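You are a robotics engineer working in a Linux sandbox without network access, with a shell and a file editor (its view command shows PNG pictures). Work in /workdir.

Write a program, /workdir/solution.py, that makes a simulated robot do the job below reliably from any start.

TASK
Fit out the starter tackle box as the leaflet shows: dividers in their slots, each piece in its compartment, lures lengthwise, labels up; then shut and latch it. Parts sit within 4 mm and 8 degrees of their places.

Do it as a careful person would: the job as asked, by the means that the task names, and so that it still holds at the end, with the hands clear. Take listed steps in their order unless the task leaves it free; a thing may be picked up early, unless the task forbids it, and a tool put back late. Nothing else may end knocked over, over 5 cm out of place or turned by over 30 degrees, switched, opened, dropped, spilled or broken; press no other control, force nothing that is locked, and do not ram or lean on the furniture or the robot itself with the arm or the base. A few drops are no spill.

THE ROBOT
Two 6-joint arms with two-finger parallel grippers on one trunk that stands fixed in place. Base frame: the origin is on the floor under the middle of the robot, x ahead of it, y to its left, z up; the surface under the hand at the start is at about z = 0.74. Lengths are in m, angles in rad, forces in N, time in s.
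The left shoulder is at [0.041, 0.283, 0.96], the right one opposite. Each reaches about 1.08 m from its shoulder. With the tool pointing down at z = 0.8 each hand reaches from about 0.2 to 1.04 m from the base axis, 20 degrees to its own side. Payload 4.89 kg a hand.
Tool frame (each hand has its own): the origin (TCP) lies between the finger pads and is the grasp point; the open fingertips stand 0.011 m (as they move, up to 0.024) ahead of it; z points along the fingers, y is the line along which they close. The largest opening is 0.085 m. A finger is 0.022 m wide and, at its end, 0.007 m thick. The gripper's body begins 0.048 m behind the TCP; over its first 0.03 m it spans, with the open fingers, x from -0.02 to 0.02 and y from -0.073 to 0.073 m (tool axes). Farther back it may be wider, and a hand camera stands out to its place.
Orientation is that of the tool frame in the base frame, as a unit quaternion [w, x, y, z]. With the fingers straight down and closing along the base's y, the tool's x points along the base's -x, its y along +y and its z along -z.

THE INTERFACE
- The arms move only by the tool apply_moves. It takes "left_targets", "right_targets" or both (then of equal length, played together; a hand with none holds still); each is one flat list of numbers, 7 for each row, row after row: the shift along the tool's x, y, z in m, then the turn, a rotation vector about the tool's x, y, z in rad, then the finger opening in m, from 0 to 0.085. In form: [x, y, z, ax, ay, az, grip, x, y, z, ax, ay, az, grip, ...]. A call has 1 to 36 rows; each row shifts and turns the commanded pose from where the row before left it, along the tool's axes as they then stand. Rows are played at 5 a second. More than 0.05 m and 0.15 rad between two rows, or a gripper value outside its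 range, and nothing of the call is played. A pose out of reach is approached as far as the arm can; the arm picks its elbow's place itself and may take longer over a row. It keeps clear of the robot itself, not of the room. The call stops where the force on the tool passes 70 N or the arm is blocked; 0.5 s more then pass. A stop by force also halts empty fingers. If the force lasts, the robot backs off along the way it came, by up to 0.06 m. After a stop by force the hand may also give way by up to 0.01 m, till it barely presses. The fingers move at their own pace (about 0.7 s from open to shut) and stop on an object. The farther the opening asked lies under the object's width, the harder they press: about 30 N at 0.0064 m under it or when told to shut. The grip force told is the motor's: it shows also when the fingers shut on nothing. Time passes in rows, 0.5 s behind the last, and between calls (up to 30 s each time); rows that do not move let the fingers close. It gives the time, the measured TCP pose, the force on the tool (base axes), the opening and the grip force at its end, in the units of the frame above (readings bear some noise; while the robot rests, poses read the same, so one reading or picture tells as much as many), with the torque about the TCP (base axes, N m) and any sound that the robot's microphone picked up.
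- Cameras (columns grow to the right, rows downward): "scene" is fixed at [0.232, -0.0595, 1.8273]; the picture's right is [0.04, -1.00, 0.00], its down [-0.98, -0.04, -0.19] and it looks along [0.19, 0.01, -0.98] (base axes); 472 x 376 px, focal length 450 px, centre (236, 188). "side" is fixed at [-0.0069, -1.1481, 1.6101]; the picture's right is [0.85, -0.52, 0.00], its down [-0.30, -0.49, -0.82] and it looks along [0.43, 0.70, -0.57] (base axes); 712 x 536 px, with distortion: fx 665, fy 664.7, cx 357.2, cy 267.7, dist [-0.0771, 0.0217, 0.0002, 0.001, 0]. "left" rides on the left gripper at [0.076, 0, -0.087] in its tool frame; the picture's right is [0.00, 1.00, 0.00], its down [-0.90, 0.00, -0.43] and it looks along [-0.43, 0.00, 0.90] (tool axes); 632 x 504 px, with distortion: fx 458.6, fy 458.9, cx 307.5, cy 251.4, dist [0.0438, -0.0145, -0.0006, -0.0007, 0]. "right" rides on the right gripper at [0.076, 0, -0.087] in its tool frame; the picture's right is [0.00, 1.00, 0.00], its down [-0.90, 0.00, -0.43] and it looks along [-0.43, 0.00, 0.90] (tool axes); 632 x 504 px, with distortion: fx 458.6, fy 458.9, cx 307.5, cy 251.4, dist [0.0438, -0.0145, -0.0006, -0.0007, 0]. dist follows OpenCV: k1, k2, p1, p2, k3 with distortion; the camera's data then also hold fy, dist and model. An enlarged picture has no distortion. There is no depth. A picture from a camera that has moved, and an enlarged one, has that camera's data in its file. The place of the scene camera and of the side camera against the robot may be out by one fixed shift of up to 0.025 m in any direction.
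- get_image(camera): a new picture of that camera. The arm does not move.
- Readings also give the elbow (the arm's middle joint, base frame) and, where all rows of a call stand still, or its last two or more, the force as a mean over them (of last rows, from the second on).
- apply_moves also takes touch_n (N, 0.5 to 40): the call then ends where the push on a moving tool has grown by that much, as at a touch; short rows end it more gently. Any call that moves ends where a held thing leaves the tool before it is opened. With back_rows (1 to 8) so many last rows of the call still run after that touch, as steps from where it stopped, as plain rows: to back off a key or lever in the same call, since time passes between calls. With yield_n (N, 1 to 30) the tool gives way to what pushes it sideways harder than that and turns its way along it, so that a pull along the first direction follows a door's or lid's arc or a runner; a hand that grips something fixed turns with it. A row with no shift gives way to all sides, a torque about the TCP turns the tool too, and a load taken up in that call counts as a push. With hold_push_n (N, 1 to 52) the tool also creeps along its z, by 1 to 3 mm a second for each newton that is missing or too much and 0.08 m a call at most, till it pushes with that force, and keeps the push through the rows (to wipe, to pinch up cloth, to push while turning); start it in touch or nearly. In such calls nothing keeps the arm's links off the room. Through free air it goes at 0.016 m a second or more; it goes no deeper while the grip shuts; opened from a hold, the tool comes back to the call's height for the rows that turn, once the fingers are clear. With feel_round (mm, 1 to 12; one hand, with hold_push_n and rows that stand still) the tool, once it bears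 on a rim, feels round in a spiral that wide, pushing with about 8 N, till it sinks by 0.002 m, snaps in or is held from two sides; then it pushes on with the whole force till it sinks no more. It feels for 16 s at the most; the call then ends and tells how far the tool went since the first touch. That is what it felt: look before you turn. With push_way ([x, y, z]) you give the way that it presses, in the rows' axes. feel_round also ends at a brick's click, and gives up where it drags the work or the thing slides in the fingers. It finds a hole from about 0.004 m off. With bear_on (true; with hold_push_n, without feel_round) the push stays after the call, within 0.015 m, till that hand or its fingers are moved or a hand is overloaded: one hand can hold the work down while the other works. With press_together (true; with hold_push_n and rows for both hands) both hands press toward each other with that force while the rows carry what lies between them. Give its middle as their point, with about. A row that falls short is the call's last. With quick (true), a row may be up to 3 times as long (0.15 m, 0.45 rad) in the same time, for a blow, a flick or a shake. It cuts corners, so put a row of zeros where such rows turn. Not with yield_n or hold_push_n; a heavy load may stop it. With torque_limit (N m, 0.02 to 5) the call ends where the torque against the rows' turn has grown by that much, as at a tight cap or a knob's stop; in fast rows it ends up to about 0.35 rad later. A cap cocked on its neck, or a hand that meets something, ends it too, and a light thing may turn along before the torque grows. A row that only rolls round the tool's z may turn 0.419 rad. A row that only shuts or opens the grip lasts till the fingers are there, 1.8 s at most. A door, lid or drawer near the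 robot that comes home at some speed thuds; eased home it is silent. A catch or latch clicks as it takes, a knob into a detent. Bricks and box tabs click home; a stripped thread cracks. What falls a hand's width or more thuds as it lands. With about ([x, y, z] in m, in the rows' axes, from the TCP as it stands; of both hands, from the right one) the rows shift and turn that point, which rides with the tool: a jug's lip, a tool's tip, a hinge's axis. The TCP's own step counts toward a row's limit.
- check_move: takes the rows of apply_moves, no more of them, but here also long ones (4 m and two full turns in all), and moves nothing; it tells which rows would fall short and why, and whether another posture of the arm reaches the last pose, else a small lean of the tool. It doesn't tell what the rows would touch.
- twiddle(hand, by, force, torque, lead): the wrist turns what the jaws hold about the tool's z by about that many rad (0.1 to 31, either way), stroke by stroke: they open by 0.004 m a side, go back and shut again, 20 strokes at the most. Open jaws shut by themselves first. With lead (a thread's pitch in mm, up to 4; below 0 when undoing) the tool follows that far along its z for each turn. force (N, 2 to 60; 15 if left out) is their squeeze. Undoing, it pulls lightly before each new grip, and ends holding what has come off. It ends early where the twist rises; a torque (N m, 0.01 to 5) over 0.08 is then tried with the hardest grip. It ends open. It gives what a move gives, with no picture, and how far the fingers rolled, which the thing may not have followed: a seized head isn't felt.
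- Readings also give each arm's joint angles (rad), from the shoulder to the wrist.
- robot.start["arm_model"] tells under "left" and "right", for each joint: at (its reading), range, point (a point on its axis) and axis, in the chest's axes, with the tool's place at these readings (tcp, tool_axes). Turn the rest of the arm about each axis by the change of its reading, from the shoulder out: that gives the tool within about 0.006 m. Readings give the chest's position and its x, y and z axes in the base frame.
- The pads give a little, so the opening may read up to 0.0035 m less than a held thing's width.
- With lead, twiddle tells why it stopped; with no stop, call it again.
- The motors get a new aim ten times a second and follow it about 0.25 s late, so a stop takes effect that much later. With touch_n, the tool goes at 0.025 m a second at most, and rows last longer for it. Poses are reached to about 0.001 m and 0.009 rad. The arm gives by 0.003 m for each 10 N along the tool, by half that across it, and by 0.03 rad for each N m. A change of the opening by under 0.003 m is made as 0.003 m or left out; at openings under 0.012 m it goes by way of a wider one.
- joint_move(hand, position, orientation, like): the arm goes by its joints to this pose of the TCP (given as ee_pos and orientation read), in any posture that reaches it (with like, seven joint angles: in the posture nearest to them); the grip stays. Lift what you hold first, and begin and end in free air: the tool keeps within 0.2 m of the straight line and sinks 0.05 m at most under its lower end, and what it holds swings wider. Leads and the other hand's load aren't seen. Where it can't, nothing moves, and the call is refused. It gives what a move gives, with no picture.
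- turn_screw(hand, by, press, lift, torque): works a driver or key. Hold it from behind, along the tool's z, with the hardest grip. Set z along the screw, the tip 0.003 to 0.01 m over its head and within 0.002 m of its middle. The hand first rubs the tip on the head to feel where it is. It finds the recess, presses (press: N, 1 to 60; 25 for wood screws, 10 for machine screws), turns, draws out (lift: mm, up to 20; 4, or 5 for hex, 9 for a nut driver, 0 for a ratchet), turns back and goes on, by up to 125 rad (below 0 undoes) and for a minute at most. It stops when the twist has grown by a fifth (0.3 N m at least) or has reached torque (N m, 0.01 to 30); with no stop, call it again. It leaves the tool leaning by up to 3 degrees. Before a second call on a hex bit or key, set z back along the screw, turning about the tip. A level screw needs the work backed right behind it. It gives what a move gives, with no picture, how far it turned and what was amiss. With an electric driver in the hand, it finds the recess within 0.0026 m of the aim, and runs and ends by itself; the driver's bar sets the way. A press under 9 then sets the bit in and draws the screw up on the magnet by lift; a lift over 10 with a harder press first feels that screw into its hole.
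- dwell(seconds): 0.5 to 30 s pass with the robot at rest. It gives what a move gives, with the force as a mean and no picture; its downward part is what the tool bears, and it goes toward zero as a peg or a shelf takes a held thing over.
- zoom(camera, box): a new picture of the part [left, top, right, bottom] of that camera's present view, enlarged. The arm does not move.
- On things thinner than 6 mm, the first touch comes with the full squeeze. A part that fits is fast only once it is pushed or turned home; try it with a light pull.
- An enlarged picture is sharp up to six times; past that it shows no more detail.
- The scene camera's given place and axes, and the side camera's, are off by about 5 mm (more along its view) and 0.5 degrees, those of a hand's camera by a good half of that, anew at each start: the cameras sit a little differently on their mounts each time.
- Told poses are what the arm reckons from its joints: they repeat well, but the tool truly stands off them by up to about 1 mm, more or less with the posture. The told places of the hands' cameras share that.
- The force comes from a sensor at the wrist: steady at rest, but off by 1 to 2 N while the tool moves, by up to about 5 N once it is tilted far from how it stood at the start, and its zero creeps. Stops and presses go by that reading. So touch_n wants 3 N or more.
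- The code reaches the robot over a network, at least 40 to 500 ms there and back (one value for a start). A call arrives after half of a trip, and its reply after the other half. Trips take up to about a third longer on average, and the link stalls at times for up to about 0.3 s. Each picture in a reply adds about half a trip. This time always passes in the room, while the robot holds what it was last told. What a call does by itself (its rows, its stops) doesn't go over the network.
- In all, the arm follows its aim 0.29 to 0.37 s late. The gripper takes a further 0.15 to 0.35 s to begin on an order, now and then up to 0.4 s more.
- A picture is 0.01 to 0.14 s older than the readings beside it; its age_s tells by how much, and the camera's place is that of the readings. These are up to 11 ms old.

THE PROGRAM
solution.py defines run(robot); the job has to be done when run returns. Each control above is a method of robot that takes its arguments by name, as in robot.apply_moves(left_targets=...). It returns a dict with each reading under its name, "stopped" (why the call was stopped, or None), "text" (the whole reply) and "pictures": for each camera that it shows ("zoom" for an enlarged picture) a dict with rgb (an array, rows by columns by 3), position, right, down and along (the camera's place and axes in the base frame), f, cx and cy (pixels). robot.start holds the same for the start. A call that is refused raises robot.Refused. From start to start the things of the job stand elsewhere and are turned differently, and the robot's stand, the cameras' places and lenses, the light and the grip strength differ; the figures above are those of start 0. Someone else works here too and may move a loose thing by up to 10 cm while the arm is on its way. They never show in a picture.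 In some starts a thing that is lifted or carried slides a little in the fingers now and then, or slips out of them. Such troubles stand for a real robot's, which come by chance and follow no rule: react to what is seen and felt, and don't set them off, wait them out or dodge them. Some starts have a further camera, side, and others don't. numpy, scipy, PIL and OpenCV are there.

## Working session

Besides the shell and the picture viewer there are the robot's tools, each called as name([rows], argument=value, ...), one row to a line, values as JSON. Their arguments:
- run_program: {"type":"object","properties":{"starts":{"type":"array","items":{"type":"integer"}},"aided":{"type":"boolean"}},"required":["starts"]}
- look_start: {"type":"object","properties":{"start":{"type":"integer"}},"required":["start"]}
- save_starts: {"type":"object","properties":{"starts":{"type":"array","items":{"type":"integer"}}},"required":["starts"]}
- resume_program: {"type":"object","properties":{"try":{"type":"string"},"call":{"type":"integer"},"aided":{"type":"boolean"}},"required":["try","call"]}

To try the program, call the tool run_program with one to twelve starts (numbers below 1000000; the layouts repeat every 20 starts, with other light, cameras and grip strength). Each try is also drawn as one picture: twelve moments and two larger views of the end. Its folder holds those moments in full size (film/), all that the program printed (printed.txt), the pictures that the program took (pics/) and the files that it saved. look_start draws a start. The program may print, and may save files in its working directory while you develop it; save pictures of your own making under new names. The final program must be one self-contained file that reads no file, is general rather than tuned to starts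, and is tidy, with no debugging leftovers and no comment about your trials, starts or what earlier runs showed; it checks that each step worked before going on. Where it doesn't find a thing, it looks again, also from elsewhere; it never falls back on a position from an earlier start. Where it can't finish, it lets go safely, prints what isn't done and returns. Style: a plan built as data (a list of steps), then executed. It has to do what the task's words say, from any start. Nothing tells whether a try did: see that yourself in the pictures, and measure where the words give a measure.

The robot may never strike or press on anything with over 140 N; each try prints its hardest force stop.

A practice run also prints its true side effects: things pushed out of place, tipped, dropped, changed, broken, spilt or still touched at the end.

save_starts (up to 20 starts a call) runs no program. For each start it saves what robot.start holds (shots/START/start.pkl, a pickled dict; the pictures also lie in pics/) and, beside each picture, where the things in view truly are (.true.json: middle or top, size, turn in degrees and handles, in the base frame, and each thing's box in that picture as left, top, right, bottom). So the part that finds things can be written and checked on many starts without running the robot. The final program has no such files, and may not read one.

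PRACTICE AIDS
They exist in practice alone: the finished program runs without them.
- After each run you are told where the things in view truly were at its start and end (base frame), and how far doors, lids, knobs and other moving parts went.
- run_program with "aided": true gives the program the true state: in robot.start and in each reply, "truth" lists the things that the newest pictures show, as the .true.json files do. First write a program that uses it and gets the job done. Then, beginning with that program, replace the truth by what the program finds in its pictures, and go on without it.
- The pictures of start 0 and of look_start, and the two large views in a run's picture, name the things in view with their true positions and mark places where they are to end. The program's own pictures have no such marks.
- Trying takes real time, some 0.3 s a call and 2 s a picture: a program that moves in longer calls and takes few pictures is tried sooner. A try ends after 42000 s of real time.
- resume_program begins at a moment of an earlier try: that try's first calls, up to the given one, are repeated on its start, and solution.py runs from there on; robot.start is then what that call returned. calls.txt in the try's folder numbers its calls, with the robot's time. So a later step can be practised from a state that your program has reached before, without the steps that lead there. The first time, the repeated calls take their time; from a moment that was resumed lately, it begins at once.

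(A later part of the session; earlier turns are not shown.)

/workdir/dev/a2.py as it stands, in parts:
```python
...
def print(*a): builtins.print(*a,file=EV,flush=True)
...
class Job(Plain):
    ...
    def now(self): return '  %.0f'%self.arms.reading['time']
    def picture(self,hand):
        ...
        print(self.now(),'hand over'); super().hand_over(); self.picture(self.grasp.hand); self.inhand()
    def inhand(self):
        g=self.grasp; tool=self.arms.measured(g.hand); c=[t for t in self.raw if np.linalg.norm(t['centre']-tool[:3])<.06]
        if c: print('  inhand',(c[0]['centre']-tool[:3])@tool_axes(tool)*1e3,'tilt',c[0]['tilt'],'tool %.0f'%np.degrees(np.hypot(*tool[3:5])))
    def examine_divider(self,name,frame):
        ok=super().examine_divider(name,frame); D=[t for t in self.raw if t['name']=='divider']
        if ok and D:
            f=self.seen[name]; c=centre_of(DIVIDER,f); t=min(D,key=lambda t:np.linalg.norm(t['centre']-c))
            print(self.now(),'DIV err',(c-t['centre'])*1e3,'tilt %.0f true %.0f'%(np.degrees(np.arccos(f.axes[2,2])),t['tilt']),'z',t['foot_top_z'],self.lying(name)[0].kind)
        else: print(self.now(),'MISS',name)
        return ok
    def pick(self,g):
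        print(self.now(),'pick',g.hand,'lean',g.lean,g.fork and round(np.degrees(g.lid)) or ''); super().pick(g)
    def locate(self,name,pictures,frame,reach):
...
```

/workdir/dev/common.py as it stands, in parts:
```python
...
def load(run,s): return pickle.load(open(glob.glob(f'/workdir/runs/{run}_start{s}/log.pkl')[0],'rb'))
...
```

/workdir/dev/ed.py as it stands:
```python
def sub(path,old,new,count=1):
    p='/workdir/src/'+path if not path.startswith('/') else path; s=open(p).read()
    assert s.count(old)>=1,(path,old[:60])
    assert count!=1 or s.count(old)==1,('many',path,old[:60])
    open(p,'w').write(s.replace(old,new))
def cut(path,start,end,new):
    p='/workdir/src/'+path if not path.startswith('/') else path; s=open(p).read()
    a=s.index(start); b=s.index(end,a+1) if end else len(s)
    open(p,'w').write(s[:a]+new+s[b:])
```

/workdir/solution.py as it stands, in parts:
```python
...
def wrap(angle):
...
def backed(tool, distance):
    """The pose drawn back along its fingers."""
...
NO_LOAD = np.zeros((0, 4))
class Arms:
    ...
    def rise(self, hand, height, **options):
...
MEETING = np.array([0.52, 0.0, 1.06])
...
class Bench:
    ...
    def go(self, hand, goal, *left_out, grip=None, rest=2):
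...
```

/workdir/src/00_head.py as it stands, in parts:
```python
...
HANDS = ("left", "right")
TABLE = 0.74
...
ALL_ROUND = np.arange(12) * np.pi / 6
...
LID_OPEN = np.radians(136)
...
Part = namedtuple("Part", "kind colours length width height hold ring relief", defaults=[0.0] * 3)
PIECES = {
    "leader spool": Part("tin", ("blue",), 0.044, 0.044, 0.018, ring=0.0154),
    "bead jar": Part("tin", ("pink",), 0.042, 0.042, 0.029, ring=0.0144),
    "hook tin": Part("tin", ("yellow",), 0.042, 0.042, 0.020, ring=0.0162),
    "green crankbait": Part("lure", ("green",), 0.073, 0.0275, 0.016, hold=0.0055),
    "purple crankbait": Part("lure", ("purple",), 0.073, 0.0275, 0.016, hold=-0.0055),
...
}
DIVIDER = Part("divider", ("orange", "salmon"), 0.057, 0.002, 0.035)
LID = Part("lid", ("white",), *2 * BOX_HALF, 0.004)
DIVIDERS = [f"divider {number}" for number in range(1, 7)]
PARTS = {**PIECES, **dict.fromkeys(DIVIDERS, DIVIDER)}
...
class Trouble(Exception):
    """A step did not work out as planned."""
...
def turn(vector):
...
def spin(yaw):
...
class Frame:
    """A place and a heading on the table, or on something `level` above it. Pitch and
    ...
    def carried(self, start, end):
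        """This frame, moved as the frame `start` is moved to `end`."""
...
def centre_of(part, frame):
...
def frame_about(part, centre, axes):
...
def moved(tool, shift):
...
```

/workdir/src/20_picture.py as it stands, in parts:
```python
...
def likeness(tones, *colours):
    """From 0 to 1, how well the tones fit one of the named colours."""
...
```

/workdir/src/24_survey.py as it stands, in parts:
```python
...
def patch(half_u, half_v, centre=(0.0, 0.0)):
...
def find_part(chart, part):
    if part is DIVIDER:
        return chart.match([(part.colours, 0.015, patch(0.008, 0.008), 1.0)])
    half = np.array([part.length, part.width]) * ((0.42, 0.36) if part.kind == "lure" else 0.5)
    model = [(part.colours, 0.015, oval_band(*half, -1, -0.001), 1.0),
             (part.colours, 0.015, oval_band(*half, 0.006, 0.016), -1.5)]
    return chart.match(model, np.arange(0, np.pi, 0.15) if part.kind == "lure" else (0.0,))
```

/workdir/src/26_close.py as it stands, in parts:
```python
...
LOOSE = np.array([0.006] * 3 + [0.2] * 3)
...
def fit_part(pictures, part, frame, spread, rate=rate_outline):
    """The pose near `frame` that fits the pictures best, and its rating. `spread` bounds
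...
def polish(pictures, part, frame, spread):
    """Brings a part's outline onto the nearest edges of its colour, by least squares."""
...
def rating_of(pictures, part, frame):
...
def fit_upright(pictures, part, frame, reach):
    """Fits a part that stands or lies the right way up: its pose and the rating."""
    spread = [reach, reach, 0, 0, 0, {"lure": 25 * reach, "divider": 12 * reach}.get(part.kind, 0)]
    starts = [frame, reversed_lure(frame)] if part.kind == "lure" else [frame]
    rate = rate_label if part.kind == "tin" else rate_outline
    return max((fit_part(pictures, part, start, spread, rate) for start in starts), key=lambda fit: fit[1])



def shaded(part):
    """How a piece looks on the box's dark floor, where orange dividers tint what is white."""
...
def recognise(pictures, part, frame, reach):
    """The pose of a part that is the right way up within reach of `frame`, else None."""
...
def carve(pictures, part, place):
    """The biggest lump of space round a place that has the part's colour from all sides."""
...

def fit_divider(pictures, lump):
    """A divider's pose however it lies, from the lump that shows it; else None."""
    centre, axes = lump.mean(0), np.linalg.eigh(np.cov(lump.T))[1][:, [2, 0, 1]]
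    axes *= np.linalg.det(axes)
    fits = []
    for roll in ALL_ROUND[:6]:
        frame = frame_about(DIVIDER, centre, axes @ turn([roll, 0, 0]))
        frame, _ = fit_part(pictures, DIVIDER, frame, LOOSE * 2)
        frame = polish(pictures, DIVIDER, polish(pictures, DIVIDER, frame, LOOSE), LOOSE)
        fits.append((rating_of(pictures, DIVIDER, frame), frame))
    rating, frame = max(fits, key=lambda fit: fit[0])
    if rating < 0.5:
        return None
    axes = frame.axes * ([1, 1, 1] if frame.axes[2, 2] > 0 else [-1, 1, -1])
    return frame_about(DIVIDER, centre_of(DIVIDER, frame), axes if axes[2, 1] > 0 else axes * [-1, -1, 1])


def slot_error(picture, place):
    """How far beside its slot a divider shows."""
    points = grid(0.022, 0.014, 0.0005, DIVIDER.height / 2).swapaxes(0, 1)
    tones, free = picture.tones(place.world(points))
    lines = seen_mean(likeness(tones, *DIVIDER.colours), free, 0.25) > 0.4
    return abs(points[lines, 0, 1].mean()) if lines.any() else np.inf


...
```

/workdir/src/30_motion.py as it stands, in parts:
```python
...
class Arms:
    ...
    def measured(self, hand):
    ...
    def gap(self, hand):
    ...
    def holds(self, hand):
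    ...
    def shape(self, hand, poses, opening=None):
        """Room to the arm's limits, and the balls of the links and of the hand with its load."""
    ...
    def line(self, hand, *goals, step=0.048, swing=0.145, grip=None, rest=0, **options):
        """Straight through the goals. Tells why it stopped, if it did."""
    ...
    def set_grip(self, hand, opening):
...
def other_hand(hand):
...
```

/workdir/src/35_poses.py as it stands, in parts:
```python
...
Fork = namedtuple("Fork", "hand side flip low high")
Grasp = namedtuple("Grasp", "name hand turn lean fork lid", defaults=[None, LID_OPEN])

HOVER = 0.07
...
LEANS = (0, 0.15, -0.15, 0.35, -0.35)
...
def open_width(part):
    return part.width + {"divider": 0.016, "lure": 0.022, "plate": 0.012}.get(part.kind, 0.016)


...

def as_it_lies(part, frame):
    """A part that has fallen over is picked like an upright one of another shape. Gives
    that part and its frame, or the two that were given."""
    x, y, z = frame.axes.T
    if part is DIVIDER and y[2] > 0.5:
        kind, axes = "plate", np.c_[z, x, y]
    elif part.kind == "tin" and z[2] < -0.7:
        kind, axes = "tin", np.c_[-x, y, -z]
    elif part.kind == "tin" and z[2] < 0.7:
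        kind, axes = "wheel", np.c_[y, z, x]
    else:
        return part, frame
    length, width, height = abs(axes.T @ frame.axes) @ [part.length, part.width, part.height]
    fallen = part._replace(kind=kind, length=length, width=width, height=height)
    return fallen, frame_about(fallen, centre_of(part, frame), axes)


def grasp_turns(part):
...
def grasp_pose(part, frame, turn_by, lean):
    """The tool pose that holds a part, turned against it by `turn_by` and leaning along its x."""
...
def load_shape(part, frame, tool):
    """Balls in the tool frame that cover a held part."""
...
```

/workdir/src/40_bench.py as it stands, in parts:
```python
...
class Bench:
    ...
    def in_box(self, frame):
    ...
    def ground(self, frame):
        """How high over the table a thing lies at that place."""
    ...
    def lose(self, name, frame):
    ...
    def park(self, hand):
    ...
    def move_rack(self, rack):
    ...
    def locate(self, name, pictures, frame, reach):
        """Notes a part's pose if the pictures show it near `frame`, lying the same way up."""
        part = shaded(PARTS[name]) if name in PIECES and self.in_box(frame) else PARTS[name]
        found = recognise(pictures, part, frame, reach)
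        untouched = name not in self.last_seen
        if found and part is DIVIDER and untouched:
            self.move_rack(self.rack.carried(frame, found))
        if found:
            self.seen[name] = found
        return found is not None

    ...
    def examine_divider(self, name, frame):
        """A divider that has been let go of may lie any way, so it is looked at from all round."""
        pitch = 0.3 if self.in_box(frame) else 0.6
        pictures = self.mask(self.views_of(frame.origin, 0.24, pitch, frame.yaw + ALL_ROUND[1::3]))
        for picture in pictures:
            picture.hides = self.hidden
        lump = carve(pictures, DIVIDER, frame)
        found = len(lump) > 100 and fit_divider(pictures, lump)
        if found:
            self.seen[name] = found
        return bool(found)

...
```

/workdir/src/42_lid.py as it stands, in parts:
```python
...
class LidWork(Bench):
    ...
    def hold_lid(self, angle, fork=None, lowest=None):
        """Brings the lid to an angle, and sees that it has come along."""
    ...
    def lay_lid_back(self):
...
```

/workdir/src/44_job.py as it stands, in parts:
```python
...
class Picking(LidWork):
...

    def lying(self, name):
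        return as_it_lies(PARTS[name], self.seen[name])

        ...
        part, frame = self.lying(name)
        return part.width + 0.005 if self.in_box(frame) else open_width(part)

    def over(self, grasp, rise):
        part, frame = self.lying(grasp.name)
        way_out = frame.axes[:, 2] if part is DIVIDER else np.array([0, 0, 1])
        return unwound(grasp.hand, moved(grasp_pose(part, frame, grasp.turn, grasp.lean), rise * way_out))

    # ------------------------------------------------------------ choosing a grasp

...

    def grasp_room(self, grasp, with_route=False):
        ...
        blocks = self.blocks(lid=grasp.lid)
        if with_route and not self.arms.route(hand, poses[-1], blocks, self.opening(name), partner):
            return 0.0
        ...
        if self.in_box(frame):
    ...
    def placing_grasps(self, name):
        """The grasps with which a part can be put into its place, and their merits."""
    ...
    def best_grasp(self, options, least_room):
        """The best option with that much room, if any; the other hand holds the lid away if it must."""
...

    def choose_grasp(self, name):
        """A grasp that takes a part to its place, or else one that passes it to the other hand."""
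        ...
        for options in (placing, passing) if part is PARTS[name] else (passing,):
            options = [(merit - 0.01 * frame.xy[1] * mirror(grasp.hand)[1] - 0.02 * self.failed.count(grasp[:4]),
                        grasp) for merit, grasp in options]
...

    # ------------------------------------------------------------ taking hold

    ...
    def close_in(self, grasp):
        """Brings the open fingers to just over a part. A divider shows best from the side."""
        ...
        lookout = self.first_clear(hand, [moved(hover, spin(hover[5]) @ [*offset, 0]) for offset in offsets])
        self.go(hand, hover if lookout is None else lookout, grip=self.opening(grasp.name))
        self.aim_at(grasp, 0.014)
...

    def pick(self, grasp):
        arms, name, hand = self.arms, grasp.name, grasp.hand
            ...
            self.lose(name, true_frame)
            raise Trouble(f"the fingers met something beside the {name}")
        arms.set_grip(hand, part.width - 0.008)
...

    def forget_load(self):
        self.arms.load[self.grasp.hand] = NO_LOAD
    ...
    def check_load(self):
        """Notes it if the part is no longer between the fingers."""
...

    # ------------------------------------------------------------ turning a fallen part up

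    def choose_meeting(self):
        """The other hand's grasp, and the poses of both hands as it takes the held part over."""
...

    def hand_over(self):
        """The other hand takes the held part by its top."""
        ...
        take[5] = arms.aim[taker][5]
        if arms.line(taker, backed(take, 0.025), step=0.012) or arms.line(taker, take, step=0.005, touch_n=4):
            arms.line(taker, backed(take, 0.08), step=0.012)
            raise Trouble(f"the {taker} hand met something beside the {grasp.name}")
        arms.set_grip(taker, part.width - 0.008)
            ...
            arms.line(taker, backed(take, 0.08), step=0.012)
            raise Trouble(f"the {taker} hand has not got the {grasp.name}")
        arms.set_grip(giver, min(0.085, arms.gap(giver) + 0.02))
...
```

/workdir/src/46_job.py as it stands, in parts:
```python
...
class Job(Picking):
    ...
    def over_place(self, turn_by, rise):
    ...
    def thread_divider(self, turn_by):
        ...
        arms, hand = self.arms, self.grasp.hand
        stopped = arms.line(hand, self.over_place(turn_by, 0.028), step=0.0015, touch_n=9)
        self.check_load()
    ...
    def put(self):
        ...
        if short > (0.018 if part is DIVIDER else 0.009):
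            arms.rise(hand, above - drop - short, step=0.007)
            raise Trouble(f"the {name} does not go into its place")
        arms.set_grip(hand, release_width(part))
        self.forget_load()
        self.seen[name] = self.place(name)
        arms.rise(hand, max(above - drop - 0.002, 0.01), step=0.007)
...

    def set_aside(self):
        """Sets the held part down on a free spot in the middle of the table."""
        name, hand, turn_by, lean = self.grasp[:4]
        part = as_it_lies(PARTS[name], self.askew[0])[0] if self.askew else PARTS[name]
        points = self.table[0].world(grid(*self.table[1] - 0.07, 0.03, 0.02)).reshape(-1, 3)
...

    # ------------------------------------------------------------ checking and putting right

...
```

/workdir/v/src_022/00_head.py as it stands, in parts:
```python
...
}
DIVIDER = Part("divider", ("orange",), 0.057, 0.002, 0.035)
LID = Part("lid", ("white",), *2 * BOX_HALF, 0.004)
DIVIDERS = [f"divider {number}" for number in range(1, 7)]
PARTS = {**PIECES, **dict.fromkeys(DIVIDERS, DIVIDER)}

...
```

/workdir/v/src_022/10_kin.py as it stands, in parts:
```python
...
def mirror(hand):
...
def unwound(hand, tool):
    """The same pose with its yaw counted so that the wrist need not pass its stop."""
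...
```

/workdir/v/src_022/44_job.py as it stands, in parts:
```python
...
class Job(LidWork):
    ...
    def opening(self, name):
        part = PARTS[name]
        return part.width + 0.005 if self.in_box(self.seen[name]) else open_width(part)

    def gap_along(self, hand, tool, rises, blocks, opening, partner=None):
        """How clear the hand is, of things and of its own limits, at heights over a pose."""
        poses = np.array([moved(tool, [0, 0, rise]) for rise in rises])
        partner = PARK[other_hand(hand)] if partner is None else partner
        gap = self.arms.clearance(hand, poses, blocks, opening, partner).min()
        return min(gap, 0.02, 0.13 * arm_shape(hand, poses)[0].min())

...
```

```bash
cd /workdir && cat dev/t_div.py dev/t_close.py dev/common.py dev/t_plan.py; ls runs | tail -30
```

```text
exec(open('/workdir/dev/common.py').read())
def state(run,s,e):
    class R: start=tools.start(0)
    job=Job(R()); room=pickle.load(open(glob.glob(f'/workdir/runs/{run}_start{s}/room.pkl')[0],'rb'))
    job.table=(Frame(*room['table'][0],0),room['table'][1]); job.leaflet=Frame(*room['leaflet']); job.box=Frame(*e['box'])
    job.seen={n:frame_of(*v) for n,v in e['seen'].items()}
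    return job
ims=[]
for run,s,tmax in (('023',143,900),('023',157,760)):
    L=load(run,s); T0=named(L[0]['truth']); rack=Frame(*np.mean([T0[n]['centre'][:2] for n in DIVIDERS],0),np.radians(T0['divider 1']['yaw']))
    E=[e for e in L if e['name']=='examine_divider' and e['time']<tmax]; done=set()
    for k in range(0,len(E)-3,4):
        G=E[k:k+4]; job=state(run,s,G[0]); job.rack=rack; P=job.mask([mkpic(e) for e in G])
        A=sum(np.eye(3)-np.outer(p.axes[:,2],p.axes[:,2]) for p in P); aim=np.linalg.solve(A,sum((np.eye(3)-np.outer(p.axes[:,2],p.axes[:,2]))@p.position for p in P))
        key=(G[0]['part'],*np.round(aim[:2],2))
        if key in done: continue
        done.add(key)
        for p in P: p.hides=job.hidden
        t=time.time(); lump=carve(P,DIVIDER,Frame(*aim[:2],0)); f=len(lump)>100 and fit_divider(P,lump)
        D=[x for x in G[-1]['truth'] if x['name']=='divider']; print(s,round(G[0]['time']),G[0]['part'],len(lump),end=' ')
        if f:
            c=centre_of(DIVIDER,f); x=min(D,key=lambda t:np.linalg.norm(t['centre']-c)); h=np.ptp(f.world(surface(DIVIDER))[:,2])
            print('err',(c-x['centre'])*1e3,'h %.0f true %.0f'%(h*1e3,np.ptp(x['foot_top_z'])*1e3),'r %.2f'%np.mean([rate_outline(p,DIVIDER,f,np.zeros((1,6)),.001) for p in P]),'%.0fs'%(time.time()-t))
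        else:
            print('MISS',aim); im=P[0].data['rgb'].copy(); im[P[0].free<.5]//=2
            for q in P[0].project(lump[::20]).astype(int): cv2.circle(im,tuple(q),1,(0,255,255),-1)
            ims.append(im)
if ims: tools.sheet(ims[:8],4,'v/a.png',.7)
exec(open('/workdir/dev/common.py').read())
import collections
np.set_printoptions(precision=1)
D=pickle.load(open('/workdir/dev/close.pkl','rb')); C=collections.defaultdict(list); rng=np.random.default_rng(1); cnt=collections.Counter()
def tf(t,n,inbox):
    f=tframe(t); return Frame(*f.xy,f.yaw+np.pi/2*('div' in n),FLOOR if inbox else RACK_FLOOR*('div' in n))
t0=time.time()
for e in D:
    n=e['part']
    if e['name']=='survey_pictures' or n not in PARTS: continue
    if len(sys.argv)>1 and sys.argv[1] not in n+PARTS[n].kind: continue
    T=named(e['truth']); t=T[n]; part=PARTS[n]; k=cnt[e['start'],n,e['name']]; cnt[e['start'],n,e['name']]+=1
    if t['tilt']>3 or ('div' in n and (k>2 or n[-1] in '246')): continue
    p=mkpic(e); f=tf(t,n,e['name']=='check'); R=.012
    if not p.sample(f.origin[None])[1][0] and e['name']=='locate' and np.linalg.norm(f.xy-e['tool'][:2])>.05: continue
    g=f.shifted(*rng.uniform(-.008,.008,2),rng.uniform(-.1,.1))
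    if part.kind=='lure' and rng.random()<.5: g=reversed_lure(g)
    r,sc=fit_upright([p],part,g,R); d=(r.origin-f.origin)@spin(f.yaw if part.kind in('lure','divider') else e['tool'][5])*1e3
    neg=fit_upright([p],part,Frame(*(f.xy+.05*unit(e['tool'][5])*(1.3 if 'div' in n else 1)),f.yaw+(.7 if part.kind=='lure' else 0),f.level),R)
    C[n[:7],e['name'],min(k,2) if 'div' in n else ''].append([d[0],d[1],np.degrees(wrap(r.yaw-f.yaw)) if part.kind in('lure','divider') else 0,sc*10,colour_share(p,part,r)*10,neg[1]*10,colour_share(p,part,neg[0])*10])
for k in sorted(C):
    a=np.array(C[k]); print('%-26s'%(k,),len(a),'mean',a[:,:3].mean(0),'sd',a[:,:3].std(0),'max',abs(a[:,:3]).max(0),'score min',a[:,3:5].min(0),'neg max',a[:,5:].max(0))
print(time.time()-t0)
import sys,time; sys.path.insert(0,'/workdir')
import tools; exec(tools.src())
np.set_printoptions(precision=2,suppress=True,linewidth=170)
def named(truth):
    out={}; k=0; c=0
    for t in truth:
        n=t['name']
        if n=='divider': n=f'divider {k}'; k+=1
        elif n=='crankbait': n=('green crankbait','purple crankbait')[c]; c+=1
        elif 'box' in n: n='box'
        elif 'sinker' in n: n='sinker'
        out[n]=t
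    return out
def tframe(t): return Frame(*t['centre'][:2],np.radians(t['yaw']))
def surveys():
    for run in ('008','012'):
        for s,L in tools.logs(run).items():
            yield s,[Picture(e['pic'],e['tool'],e['gap']) for e in L if e['name']=='survey'],named(L[0]['truth'])
def named(truth):
    out={}; k=1; c=0
    for t in truth:
        n=t['name']
        if n=='divider': n=f'divider {k}'; k+=1
        elif n=='crankbait': n=('green crankbait','purple crankbait')[c]; c+=1
        elif n.endswith('tackle box'): n='box'
        elif 'sinker' in n: n='sinker'
        out[n]=t
    return out
def rgb(e):
    r=e['pic']['rgb']; return r if r.ndim==3 else cv2.imdecode(r,1)[...,::-1].copy()
def mkpic(e,hide=True):
    d=dict(e['pic']); d['rgb']=rgb(e); p=Picture(d,e['tool'],e['gap'],e['fix'],e['load'] if hide else np.zeros((0,4)),e['wood']); p.data=d; return p
import glob,pickle
def load(run,s): return pickle.load(open(glob.glob(f'/workdir/runs/{run}_start{s}/log.pkl')[0],'rb'))
def starts(run): return sorted(int(f.split('start')[1].split('/')[0]) for f in glob.glob(f'/workdir/runs/{run}_start*/log.pkl'))
def relog(run,s):
    L=load(run,s)
    for hand in HANDS:
        E=[e for e in L if e['hand']==hand]; S=[e for e in E if e['name'] in('views_of_table','survey_pictures')][:5 if run!='020' else 4]
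        w=np.median([mkpic({**e,'wood':None}).table for e in S],0)
        for e in E: e['wood']=w
    return L
def fake(run,s,e,L):
    """a Job in the state of log entry e"""
    class R: start=tools.start(0)
    job=Job(R()); room=pickle.load(open(glob.glob(f'/workdir/runs/{run}_start{s}/room.pkl')[0],'rb'))
    job.table=(Frame(*room['table'][0],0),room['table'][1]); job.leaflet=Frame(*room['leaflet']); job.box=Frame(*e['box'])
    T={}
    for x in L:
        if x['time']<=e['time'] and len([t for t in x['truth'] if t['name']=='divider'])==6: T.update(named(x['truth']))
    T0=named(L[0]['truth']); job.rack=Frame(*np.mean([T0[n]['centre'][:2] for n in DIVIDERS],0),np.radians(T0['divider 1']['yaw']))
    for n in PARTS:
        t=T[n]; job.seen[n]=Frame(*t['centre'][:2],np.radians(t['yaw'])+np.pi/2*(n in DIVIDERS),t['foot_top_z'][0]-TABLE)
    for h in HANDS: job.arms.aim[h]=PARK[h].copy()
    job.arms.aim[e['hand']]=e['tool'].copy()
    return job
exec(open('/workdir/dev/common.py').read())
rooms=pickle.load(open('/workdir/dev/rooms.pkl','rb'))
class R: start=tools.start(0)
for s in sorted(rooms):
    if len(sys.argv)>1 and str(s) not in sys.argv[1:]: continue
    T=named(tools.truth(s)); j=Job(R); j.arms.aim=dict(PARK); e,l=rooms[s]
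    j.table=(Frame(e+.345,0,0),np.array([.345,.6])); j.leaflet=Frame(*l); j.box=tframe(T['box'])
    for n in PARTS:
        j.seen[n]=tframe(T[n]).shifted(0,0,np.pi/2,RACK_FLOOR) if 'div' in n else tframe(T[n])
    j.rack=Frame(*np.mean([j.seen[n].xy for n in DIVIDERS],0),j.seen['divider 1'].yaw-np.pi/2)
    t=time.time(); print(s,end=': ')
    for n in PLACES:
        g=j.choose_grasp(n) or print('relay',end='') or j.choose_grasp(n,False); print(g.hand[0]+('%+.2f'%g.lean if g.lean else '')+('F%.0f'%np.degrees(g.lid) if g.fork else '') if g else 'XXX',end=' ')
        j.seen[n]=j.place(n)
    print(j.forks(HANDS,0)[0][:],end=' '); j.lid=0
    try: print(j.choose_latching()[0],end=' ')
    except Trouble: print('XXX')
    print('%.0fs'%(time.time()-t))
015_start61
016_start0
017_start0
018_start0
019_start0
020_start100
020_start102
020_start103
020_start104
020_start105
020_start106
020_start107
020_start108
020_start109
020_start110
020_start111
020_start112
021_start0
022_start101
022_start113
022_start114
022_start115
022_start116
022_start117
022_start118
022_start119
022_start123
022_start132
023_start143
023_start157
```

```bash
cd /workdir && cat > v/e.py <<'EOF'
exec(open('/workdir/dev/ed.py').read())
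cut('26_close.py','def fit_divider(','def slot_error','''def fit_divider(pictures, lump, level):
    """A divider's pose however it lies, from the lump that shows it; else None. Most
    likely it lies flat on what is under it, which is `level` over the table."""
    centre, axes = lump.mean(0), np.linalg.eigh(np.cov(lump.T))[1][:, [2, 0, 1]]
    axes *= np.linalg.det(axes)
    flat = spin(np.arctan2(axes[1, 0], axes[0, 0])) @ turn([np.pi / 2, 0, 0])
    starts = [(centre, axes @ turn([roll, 0, 0]), LOOSE, 0.0) for roll in ALL_ROUND[:6]]
    starts.append((np.r_[centre[:2], TABLE + level + DIVIDER.width / 2], flat, LOOSE * [1, 1, 0, 0, 0, 1], 0.08))
    best = (0.5, None)
    for centre, axes, spread, favour in starts:
        frame, _ = fit_part(pictures, DIVIDER, frame_about(DIVIDER, centre, axes), 2 * spread)
        frame = polish(pictures, DIVIDER, polish(pictures, DIVIDER, frame, spread), spread)
        rating, centre = rating_of(pictures, DIVIDER, frame) + favour, centre_of(DIVIDER, frame)
        if rating > best[0] and centre[2] > TABLE + level - 0.003:
            axes = frame.axes * ([1, 1, 1] if frame.axes[2, 2] > 0 else [-1, 1, -1])
            best = rating, frame_about(DIVIDER, centre, axes if axes[2, 1] > 0 else axes * [-1, -1, 1])
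    return best[1]


''')
sub('26_close.py','key=lambda fit: fit[1])\n\n\n\n','key=lambda fit: fit[1])\n\n\n')
sub('40_bench.py','fit_divider(pictures, lump)','fit_divider(pictures, lump, self.ground(Frame(*lump.mean(0)[:2], 0)))')
sub('/workdir/dev/t_div.py','fit_divider(P,lump)','fit_divider(P,lump,job.ground(Frame(*lump.mean(0)[:2],0)))')
EOF
python3 v/e.py && python3 dev/t_div.py; python3 dev/t_close.py div
```

```text
143 92 divider 1 3464 err [ 0.14 -0.2   0.  ] h 2 true 2 r 0.86 6s
143 148 divider 2 3664 err [ 0.13 -0.55  0.  ] h 2 true 2 r 0.62 5s
143 272 divider 3 1365 err [ 0.62  0.42 -0.47] h 36 true 35 r 0.62 5s
143 339 divider 4 2488 err [-0.37 -0.13 -1.69] h 20 true 22 r 0.69 5s
143 370 divider 4 4752 err [-0.1  -0.35 -1.68] h 21 true 22 r 0.79 6s
143 399 divider 4 4843 err [-0.35 -0.18 -1.49] h 21 true 22 r 0.70 6s
143 511 divider 5 4209 err [-1.05  0.46  0.75] h 24 true 21 r 0.74 6s
143 542 divider 5 4814 err [-0.14 -0.41 -0.79] h 22 true 21 r 0.77 6s
143 567 divider 5 4794 err [-0.17 -0.52 -1.17] h 21 true 21 r 0.73 5s
143 592 divider 5 4623 err [-0.84  0.34  0.8 ] h 24 true 21 r 0.73 6s
143 737 divider 6 4154 err [ 0.37  0.5  -0.99] h 20 true 19 r 0.75 6s
143 770 divider 6 4765 err [ 0.28 -0.87 -1.45] h 19 true 19 r 0.72 6s
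143 835 divider 6 4701 err [ 0.39  0.04 -0.93] h 19 true 19 r 0.75 5s
157 78 divider 1 4054 err [-0.9   0.29  0.  ] h 2 true 2 r 0.72 5s
157 108 divider 1 4226 err [-0.53  0.14  0.  ] h 2 true 2 r 0.81 5s
157 145 divider 1 1890 MISS [0.53 0.07 0.75]
157 177 divider 1 4255 err [-0.27 -0.4   3.2 ] h 31 true 29 r 0.73 6s
157 201 divider 1 6289 err [-0.04 -0.33  2.91] h 30 true 29 r 0.64 6s
157 224 divider 1 3454 MISS [0.55 0.06 0.75]
157 285 divider 1 4106 err [  1.44   1.72 -13.  ] h 2 true 29 r 0.42 6s
157 560 divider 2 4157 err [-0.59  0.17  0.  ] h 2 true 2 r 0.70 6s
157 589 divider 2 2549 err [-0.54 -0.17  0.  ] h 2 true 2 r 0.51 5s
157 647 divider 2 4340 err [-0.72 -0.13  0.  ] h 2 true 2 r 0.67 6s
157 738 divider 3 3815 err [-0.37 -0.13  0.  ] h 2 true 2 r 0.66 6s
('divider', 'check', 0)    35 mean [ 6.3  0.7 -0.2] sd [4.9 1.4 1.3] max [14.1  3.1  3. ] score min [4.2 5.3] neg max [7.8 9. ]
('divider', 'locate', 0)   34 mean [ 1.4  0.3 -0.2] sd [2.  1.  0.8] max [6.8 3.6 2.6] score min [3.1 4.4] neg max [4.1 3.1]
('divider', 'locate', 1)   34 mean [-0.1 -0.1  0.3] sd [1.5 1.1 0.8] max [6.7 3.7 1.8] score min [3.9 5.4] neg max [2.9 2.7]
('divider', 'locate', 2)   34 mean [ 1.8  0.3 -0.3] sd [2.2 0.6 1.1] max [6.8 1.7 3. ] score min [3.5 8.9] neg max [3.8 4.2]
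28.275601625442505
```

```bash
cd /workdir && sed -i 's/if rating > best\[0\] and centre\[2\] > TABLE + level - 0.003:/if rating > max(best[0], 0.5 + favour) and centre[2] > TABLE + level - 0.003:/; s/    best = (0.5, None)\n    for centre/XX/' src/26_close.py && sed -i 's/    best = (0.5, None)/    best = (0.0, None)/' src/26_close.py && sed 's/^D=pickle/DIVIDER=DIVIDER._replace(colours=("orange",)); PARTS.update(dict.fromkeys(DIVIDERS,DIVIDER))\nD=pickle/' dev/t_close.py > v/t.py && python3 v/t.py div; grep -n "def rate_outline" -A14 v/src_022/26_close.py; grep -n "TINTS =" -A3 v/src_022/00_head.py; grep -n "def src" -A5 tools.py
```

```text
('divider', 'check', 0)    35 mean [ 4.8  0.3 -0. ] sd [6.1 1.3 1.3] max [20.6  2.9  3.4] score min [3.7 2.4] neg max [8.5 8.9]
('divider', 'locate', 0)   34 mean [ 1.1  0.4 -0.2] sd [1.4 0.8 0.8] max [4.3 1.9 2.6] score min [5.4 9.7] neg max [5.1 3.6]
('divider', 'locate', 1)   34 mean [ 0.4 -0.2 -0.2] sd [0.6 0.7 0.6] max [1.8 1.4 2.3] score min [5.6 9.1] neg max [3.6 3. ]
('divider', 'locate', 2)   34 mean [ 2.3  0.3 -0.5] sd [1.3 0.6 0.8] max [4.4 1.6 2.6] score min [6.7 9.2] neg max [5.2 4.3]
23.942931652069092
51:def rate_outline(picture, part, frame, changes, reach):
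52-    """For each change of the pose, from -1 to 1: does the part's colour end at its outline?"""
53-    outline, outward = silhouette(picture, frame.world(surface(part)))
54-    depth = min(reach, 0.4 * part.width)
55-    probes = outline + np.array([-depth, reach])[:, None, None] * outward
56-    tint, _, free = picture.tints(displaced(probes, centre_of(part, frame), changes))
57-    off = np.min([np.linalg.norm(tint - TINTS[colour], axis=-1) for colour in part.colours], axis=0)
58-    step = (off[:, 1] - off[:, 0]) / (off[:, 1] + off[:, 0] + 0.15)
59-    return seen_mean(np.clip(step / 0.4, -1, 1), free.all(1))
60-
61-
62-def rate_label(picture, part, frame, changes, _):
63-    """For each change of the pose, from -1 to 1: does the label's ring show?"""
64-    probes = frame.world([np.c_[circle(part.ring + more, 40), np.full(40, part.height)]
65-                          for more in (0, -0.0011, 0.0011)])
83:TINTS = {"orange": (0.6, 1.0), "yellow": (0.2, 1.4), "green": (-0.3, 1.1), "blue": (-0.3, -0.6),
84-         "purple": (0.4, -0.5), "pink": (0.8, -0.4), "red": (1.4, 0.3), "dark": (0.03, 0.0), "white": (0.0, 0.0)}
85-NEUTRAL = np.array([-0.15, -0.30])
86-
45:def src(*names):
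46-    fs=sorted(glob.glob('/workdir/src/*.py'))
47-    return ''.join(open(f).read() for f in fs if not names or any(f.split('/')[-1].startswith(n) for n in names))
```

```bash
cd /workdir && cat > v/e.py <<'EOF'
exec(open('/workdir/dev/ed.py').read())
sub('00_head.py','''DIVIDER = Part("divider", ("orange", "salmon"), 0.057, 0.002, 0.035)
''','''DIVIDER = Part("divider", ("orange",), 0.057, 0.002, 0.035)
# A divider whose face is turned up may glare.
GLARING = DIVIDER._replace(colours=("orange", "salmon"))
''')
sub('24_survey.py','[(part.colours, 0.015, patch(0.008, 0.008), 1.0)]','[(GLARING.colours, 0.015, patch(0.008, 0.008), 1.0)]')
sub('26_close.py','fit_part(pictures, DIVIDER, frame_about','fit_part(pictures, GLARING, frame_about')
sub('26_close.py','polish(pictures, DIVIDER, polish(pictures, DIVIDER, frame','polish(pictures, GLARING, polish(pictures, GLARING, frame')
sub('26_close.py','rating_of(pictures, DIVIDER, frame)','rating_of(pictures, GLARING, frame)')
sub('26_close.py','likeness(tones, *DIVIDER.colours)','likeness(tones, *GLARING.colours)')
sub('40_bench.py','carve(pictures, DIVIDER, frame)','carve(pictures, GLARING, frame)')
sub('/workdir/dev/t_div.py','carve(P,DIVIDER','carve(P,GLARING')
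cut('40_bench.py','        part = shaded(PARTS[name]) if','        if found:\n            self.seen[name] = found\n        return found is','''        part = PARTS[name]
        if name in PIECES and self.in_box(frame):
            part = shaded(part)
        elif name in DIVIDERS and not frame.upright:
            part = GLARING
        found = recognise(pictures, part, frame, reach)
        if found and name in DIVIDERS and name not in self.last_seen:
            self.move_rack(self.rack.carried(frame, found))
''')

# crosswise pinch
sub('35_poses.py','Grasp = namedtuple("Grasp", "name hand turn lean fork lid", defaults=[None, LID_OPEN])','Grasp = namedtuple("Grasp", "name hand turn lean crosswise fork lid", defaults=[False, None, LID_OPEN])')
sub('35_poses.py','"plate": 0.012}','"plate": 0.009}')
sub('35_poses.py','''def as_it_lies(part, frame):
    """A part that has fallen over is picked like an upright one of another shape. Gives
    that part and its frame, or the two that were given."""''','''def as_it_lies(part, frame, crosswise=False):
    """A part that has fallen over is picked like an upright one of another shape. Gives
    that part and its frame, or the two that were given. A divider that lies flat is
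    pinched by its ends, or else crosswise."""''')
sub('35_poses.py','''"plate", np.c_[z, x, y]''','''"plate", np.c_[x, -z, y] if crosswise else np.c_[z, x, y]''')
cut('44_job.py','    def lying(self, name):','    # ------------------------------------------------------------ choosing','''    def lying(self, grasp):
        return as_it_lies(PARTS[grasp.name], self.seen[grasp.name], grasp.crosswise)

    def opening(self, grasp):
        part, frame = self.lying(grasp)
        return part.width + 0.005 if grasp.name in PIECES and self.in_box(frame) else open_width(part)

    def over(self, grasp, rise):
        part, frame = self.lying(grasp)
        way_out = frame.axes[:, 2] if part is DIVIDER else np.array([0, 0, 1])
        return unwound(grasp.hand, moved(grasp_pose(part, frame, grasp.turn, grasp.lean), rise * way_out))

''')
s=open('/workdir/src/44_job.py').read().replace('self.opening(name)','self.opening(grasp)').replace('self.opening(grasp.name)','self.opening(grasp)').replace('self.lying(grasp.name)','self.lying(grasp)').replace('grasp[:4]','grasp[:5]')
open('/workdir/src/44_job.py','w').write(s)
cut('44_job.py','    def choose_grasp(self','    # ------------------------------------------------------------ taking hold','''    def passing_grasps(self, name, able):
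        """The grasps that merely lift a part, and their merits; the hands `able` can place it."""
        options = []
        for crosswise in (False, True) if name in DIVIDERS else (False,):
            part, frame = as_it_lies(PARTS[name], self.seen[name], crosswise)
            merit = -0.02 * crosswise - 0.12 * abs(frame.axes[2, 1])
            options += [(merit + 0.04 * (other_hand(hand) in able) - 0.07 * abs(lean),
                         Grasp(name, hand, turn_by, lean, crosswise))
                        for hand, lean, turn_by in product(HANDS, LEANS, grasp_turns(part))]
        return options

    def choose_grasp(self, name):
        """A grasp that takes a part to its place, or else one that passes it to the other hand."""
        part, frame = as_it_lies(PARTS[name], self.seen[name])
        placing = self.placing_grasps(name)
        passing = self.passing_grasps(name, {grasp.hand for _, grasp in placing})
        for options in (placing, passing) if part is PARTS[name] else (passing,):
            options = [(merit - 0.01 * frame.xy[1] * mirror(grasp.hand)[1] - 0.02 * self.failed.count(grasp[:5]),
                        grasp) for merit, grasp in options]
            grasp = self.best_grasp(options, 0.004) or self.best_grasp(options, 0.0005)
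            if grasp:
                return grasp
        raise Trouble(f"no hand can take the {name}")

''')
cut('44_job.py','    def pick(self, grasp):','    def forget_load','''    def take_hold(self, grasp, part):
        """Lowers the fingers round a part and shuts them; tells whether they are on it."""
        arms, hand, down = self.arms, grasp.hand, self.over(grasp, 0)
        slack = 0.006 if part.kind == "plate" else 0.002
        if arms.line(hand, down, step=0.005, touch_n=4) and arms.aim[hand][2] > down[2] + slack:
            return False
        arms.set_grip(hand, part.width - 0.008)
        if arms.holds(hand) and arms.gap(hand) < part.width + 0.004:
            return True
        arms.set_grip(hand, self.opening(grasp))
        return False

    def pick(self, grasp):
        arms, name, hand = self.arms, grasp.name, grasp.hand
        if grasp.fork:
            self.hold_lid(grasp.lid, grasp.fork)
        self.park(other_hand(hand))
        self.close_in(grasp)
        (part, frame), true_frame = self.lying(grasp), self.seen[name]
        lifted, hover = self.over(grasp, 0.025), self.over(grasp, HOVER)
        held, tool = self.take_hold(grasp, part), arms.measured(hand)
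        stopped = arms.line(hand, lifted, step=0.008) or arms.line(hand, hover, step=0.02, rest=1)
        self.lose(name, true_frame)
        if not arms.holds(hand):
            self.failed += [grasp[:5]] * (not held or part is not PARTS[name])
            arms.line(hand, hover, step=0.02)
            raise Trouble(f"the {name} has not come along" if held else f"the fingers missed the {name}")
        self.grasp, arms.load[hand] = grasp, load_shape(part, frame, tool)
        self.askew = None if part is PARTS[name] else (true_frame, tool)
        self.lay_lid_back()

''')
EOF
python3 v/e.py && python3 - <<'EOF'
exec(open('/workdir/dev/common.py').read())
import collections
C=collections.defaultdict(list)
for run in ('022','020'):
  for s in starts(run):
    for e in load(run,s):
        if len(e['load']) and e['part'] in PARTS: C[e['part'][:7]].append(e['gap']-PARTS[e['part']].width)
for k,v in C.items(): print(k,len(v),np.percentile(v,[0,5,50,95,100])*1e3)
EOF
```

```text
divider 384 [-2.   0.3  0.4  0.5  0.5]
leader  49 [-0.8 -0.3  0.   0.1  0.1]
split s 46 [-11.2  -0.5   0.    0.2   0.2]
bead ja 44 [-1.  -0.3  0.   0.2  0.2]
hook ti 46 [-0.5 -0.5  0.   0.1  0.1]
popper 8 [-0.1  -0.1   0.05  0.1   0.1 ]
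green c 43 [-0.4 -0.3  0.   0.2  0.6]
purple  43 [-0.4  0.   0.4  0.6  0.6]
bobber 43 [-1.  -1.  -0.7  0.4  0.8]
sinker 39 [-0.5 -0.5 -0.1  1.   1. ]
```

```bash
cd /workdir && cat > v/e.py <<'EOF'
exec(open('/workdir/dev/ed.py').read())
cut('44_job.py','        stopped = arms.line(hand, lifted','        self.grasp, arms.load[hand] = grasp, load_shape(part, frame, tool)','''        if held and not arms.line(hand, lifted, step=0.008):
            arms.line(hand, hover, step=0.02, rest=1)
        self.lose(name, true_frame)
        if not (held and arms.holds(hand)):
            if not held or part is not PARTS[name]:
                self.failed.append(grasp[:5])
            arms.line(hand, hover, step=0.012)
            raise Trouble(f"the {name} has not come along" if held else f"the fingers missed the {name}")
''')
s=open('/workdir/src/46_job.py').read(); a=s.index('    def set_aside'); b=s.index('    # ------------------------------------------------------------ checking')
aside=s[a:b]; open('/workdir/src/46_job.py','w').write(s[:a]+s[b:])
aside=aside.replace('''name, hand, turn_by, lean = self.grasp[:4]
        part = as_it_lies(PARTS[name], self.askew[0])[0] if''','''name, hand, turn_by, lean, crosswise = self.grasp[:5]
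        part = as_it_lies(PARTS[name], self.askew[0], crosswise)[0] if''')
sub('44_job.py','    # ------------------------------------------------------------ turning a fallen part up',aside+'    # ------------------------------------------------------------ turning a fallen part up')
cut('44_job.py','    def hand_over(self):','        if arms.line(taker, backed(take, 0.025)','''    def see_held_divider(self, frame):
        """Where the divider between the two hands truly is."""
        pictures = [self.picture(hand) for hand in HANDS]
        found = polish(pictures, GLARING, fit_part(pictures, GLARING, frame, LOOSE)[0], LOOSE)
        return found if rating_of(pictures, GLARING, found) > 0.45 else frame

    def hand_over(self):
        """The other hand takes the held part by its top."""
        arms, (name, giver) = self.arms, self.grasp[:2]
        arms.load[giver] = NO_LOAD
        meeting = None if self.grasp.crosswise else self.choose_meeting()
        if meeting is None:
            self.set_aside()
            raise Trouble(f"the {name} has to be taken up anew")
        grasp, frame, give, take = meeting
        part, taker = PARTS[name], grasp.hand
        self.park(taker)
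        self.go(giver, give)
        self.go(taker, backed(take, 0.08), grip=open_width(part))
        self.check_load()
        if part is DIVIDER:
            frame = self.see_held_divider(frame)
        take = grasp_pose(part, frame, grasp.turn, grasp.lean)
        take[5] = arms.aim[taker][5] + wrap(take[5] - arms.aim[taker][5])
        arms.line(taker, backed(take, 0.06))
''')
s=open('/workdir/src/44_job.py').read().replace('beside the {grasp.name}','beside the {name}').replace('has not got the {grasp.name}','has not got the {name}'); open('/workdir/src/44_job.py','w').write(s)
sub('46_job.py','self.over_place(turn_by, 0.028), step=0.0015','self.over_place(turn_by, 0.023), step=0.0015')
sub('46_job.py','''            arms.rise(hand, above - drop - short, step=0.007)
''','''            arms.rise(hand, above - drop - short, step=0.007)
            self.failed.append(name)
            if self.failed.count(name) % 2 == 0:
                self.set_aside()
''')
sub('/workdir/dev/a2.py','self.lying(name)[0].kind','as_it_lies(DIVIDER,f)[0].kind')
sub('/workdir/dev/a2.py',"print(self.now(),'pick',g.hand,'lean',g.lean,","print(self.now(),'pick',g.hand,'cross'*g.crosswise,'lean',g.lean,")
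sub('/workdir/dev/a2.py',"    def inhand(self):","""    def see_held_divider(self,frame):
        f=super().see_held_divider(frame); t=min([t for t in self.raw if t['name']=='divider'],key=lambda t:np.linalg.norm(t['centre']-MEETING))
        print('  held: before',(centre_of(DIVIDER,frame)-t['centre'])@frame.axes*1e3,'after',(centre_of(DIVIDER,f)-t['centre'])@frame.axes*1e3,'turn',np.degrees(Rotation.from_matrix(frame.axes.T@f.axes).as_rotvec())); return f
    def inhand(self):""")
sub('/workdir/dev/t_plan.py',"g=j.choose_grasp(n) or print('relay',end='') or j.choose_grasp(n,False);","g=j.choose_grasp(n);")
EOF
python3 v/e.py && timeout 500 python3 dev/t_plan.py 0 3 7 12 && cat src/*.py dev/a2.py > solution.py && python3 -c "import solution"
```

```text
0: l l l l l l l l l l r r r rF60 r ('right', -1, 0, -0.78, 0.3) left 9s
3: l l l l l l l l l l r+0.15F45 r r r r ('right', -1, 1, -0.78, 0.3) left 7s
7: l l+0.15 l+0.35 lF60 lF60 lF60 l l l l r r r r r ('left', -1, 0, -0.78, 0.3) right 9s
12: l l l l l l r l l l r+0.35 l r r rF60 ('right', 1, 0, -0.78, 0.3) right 12s
```

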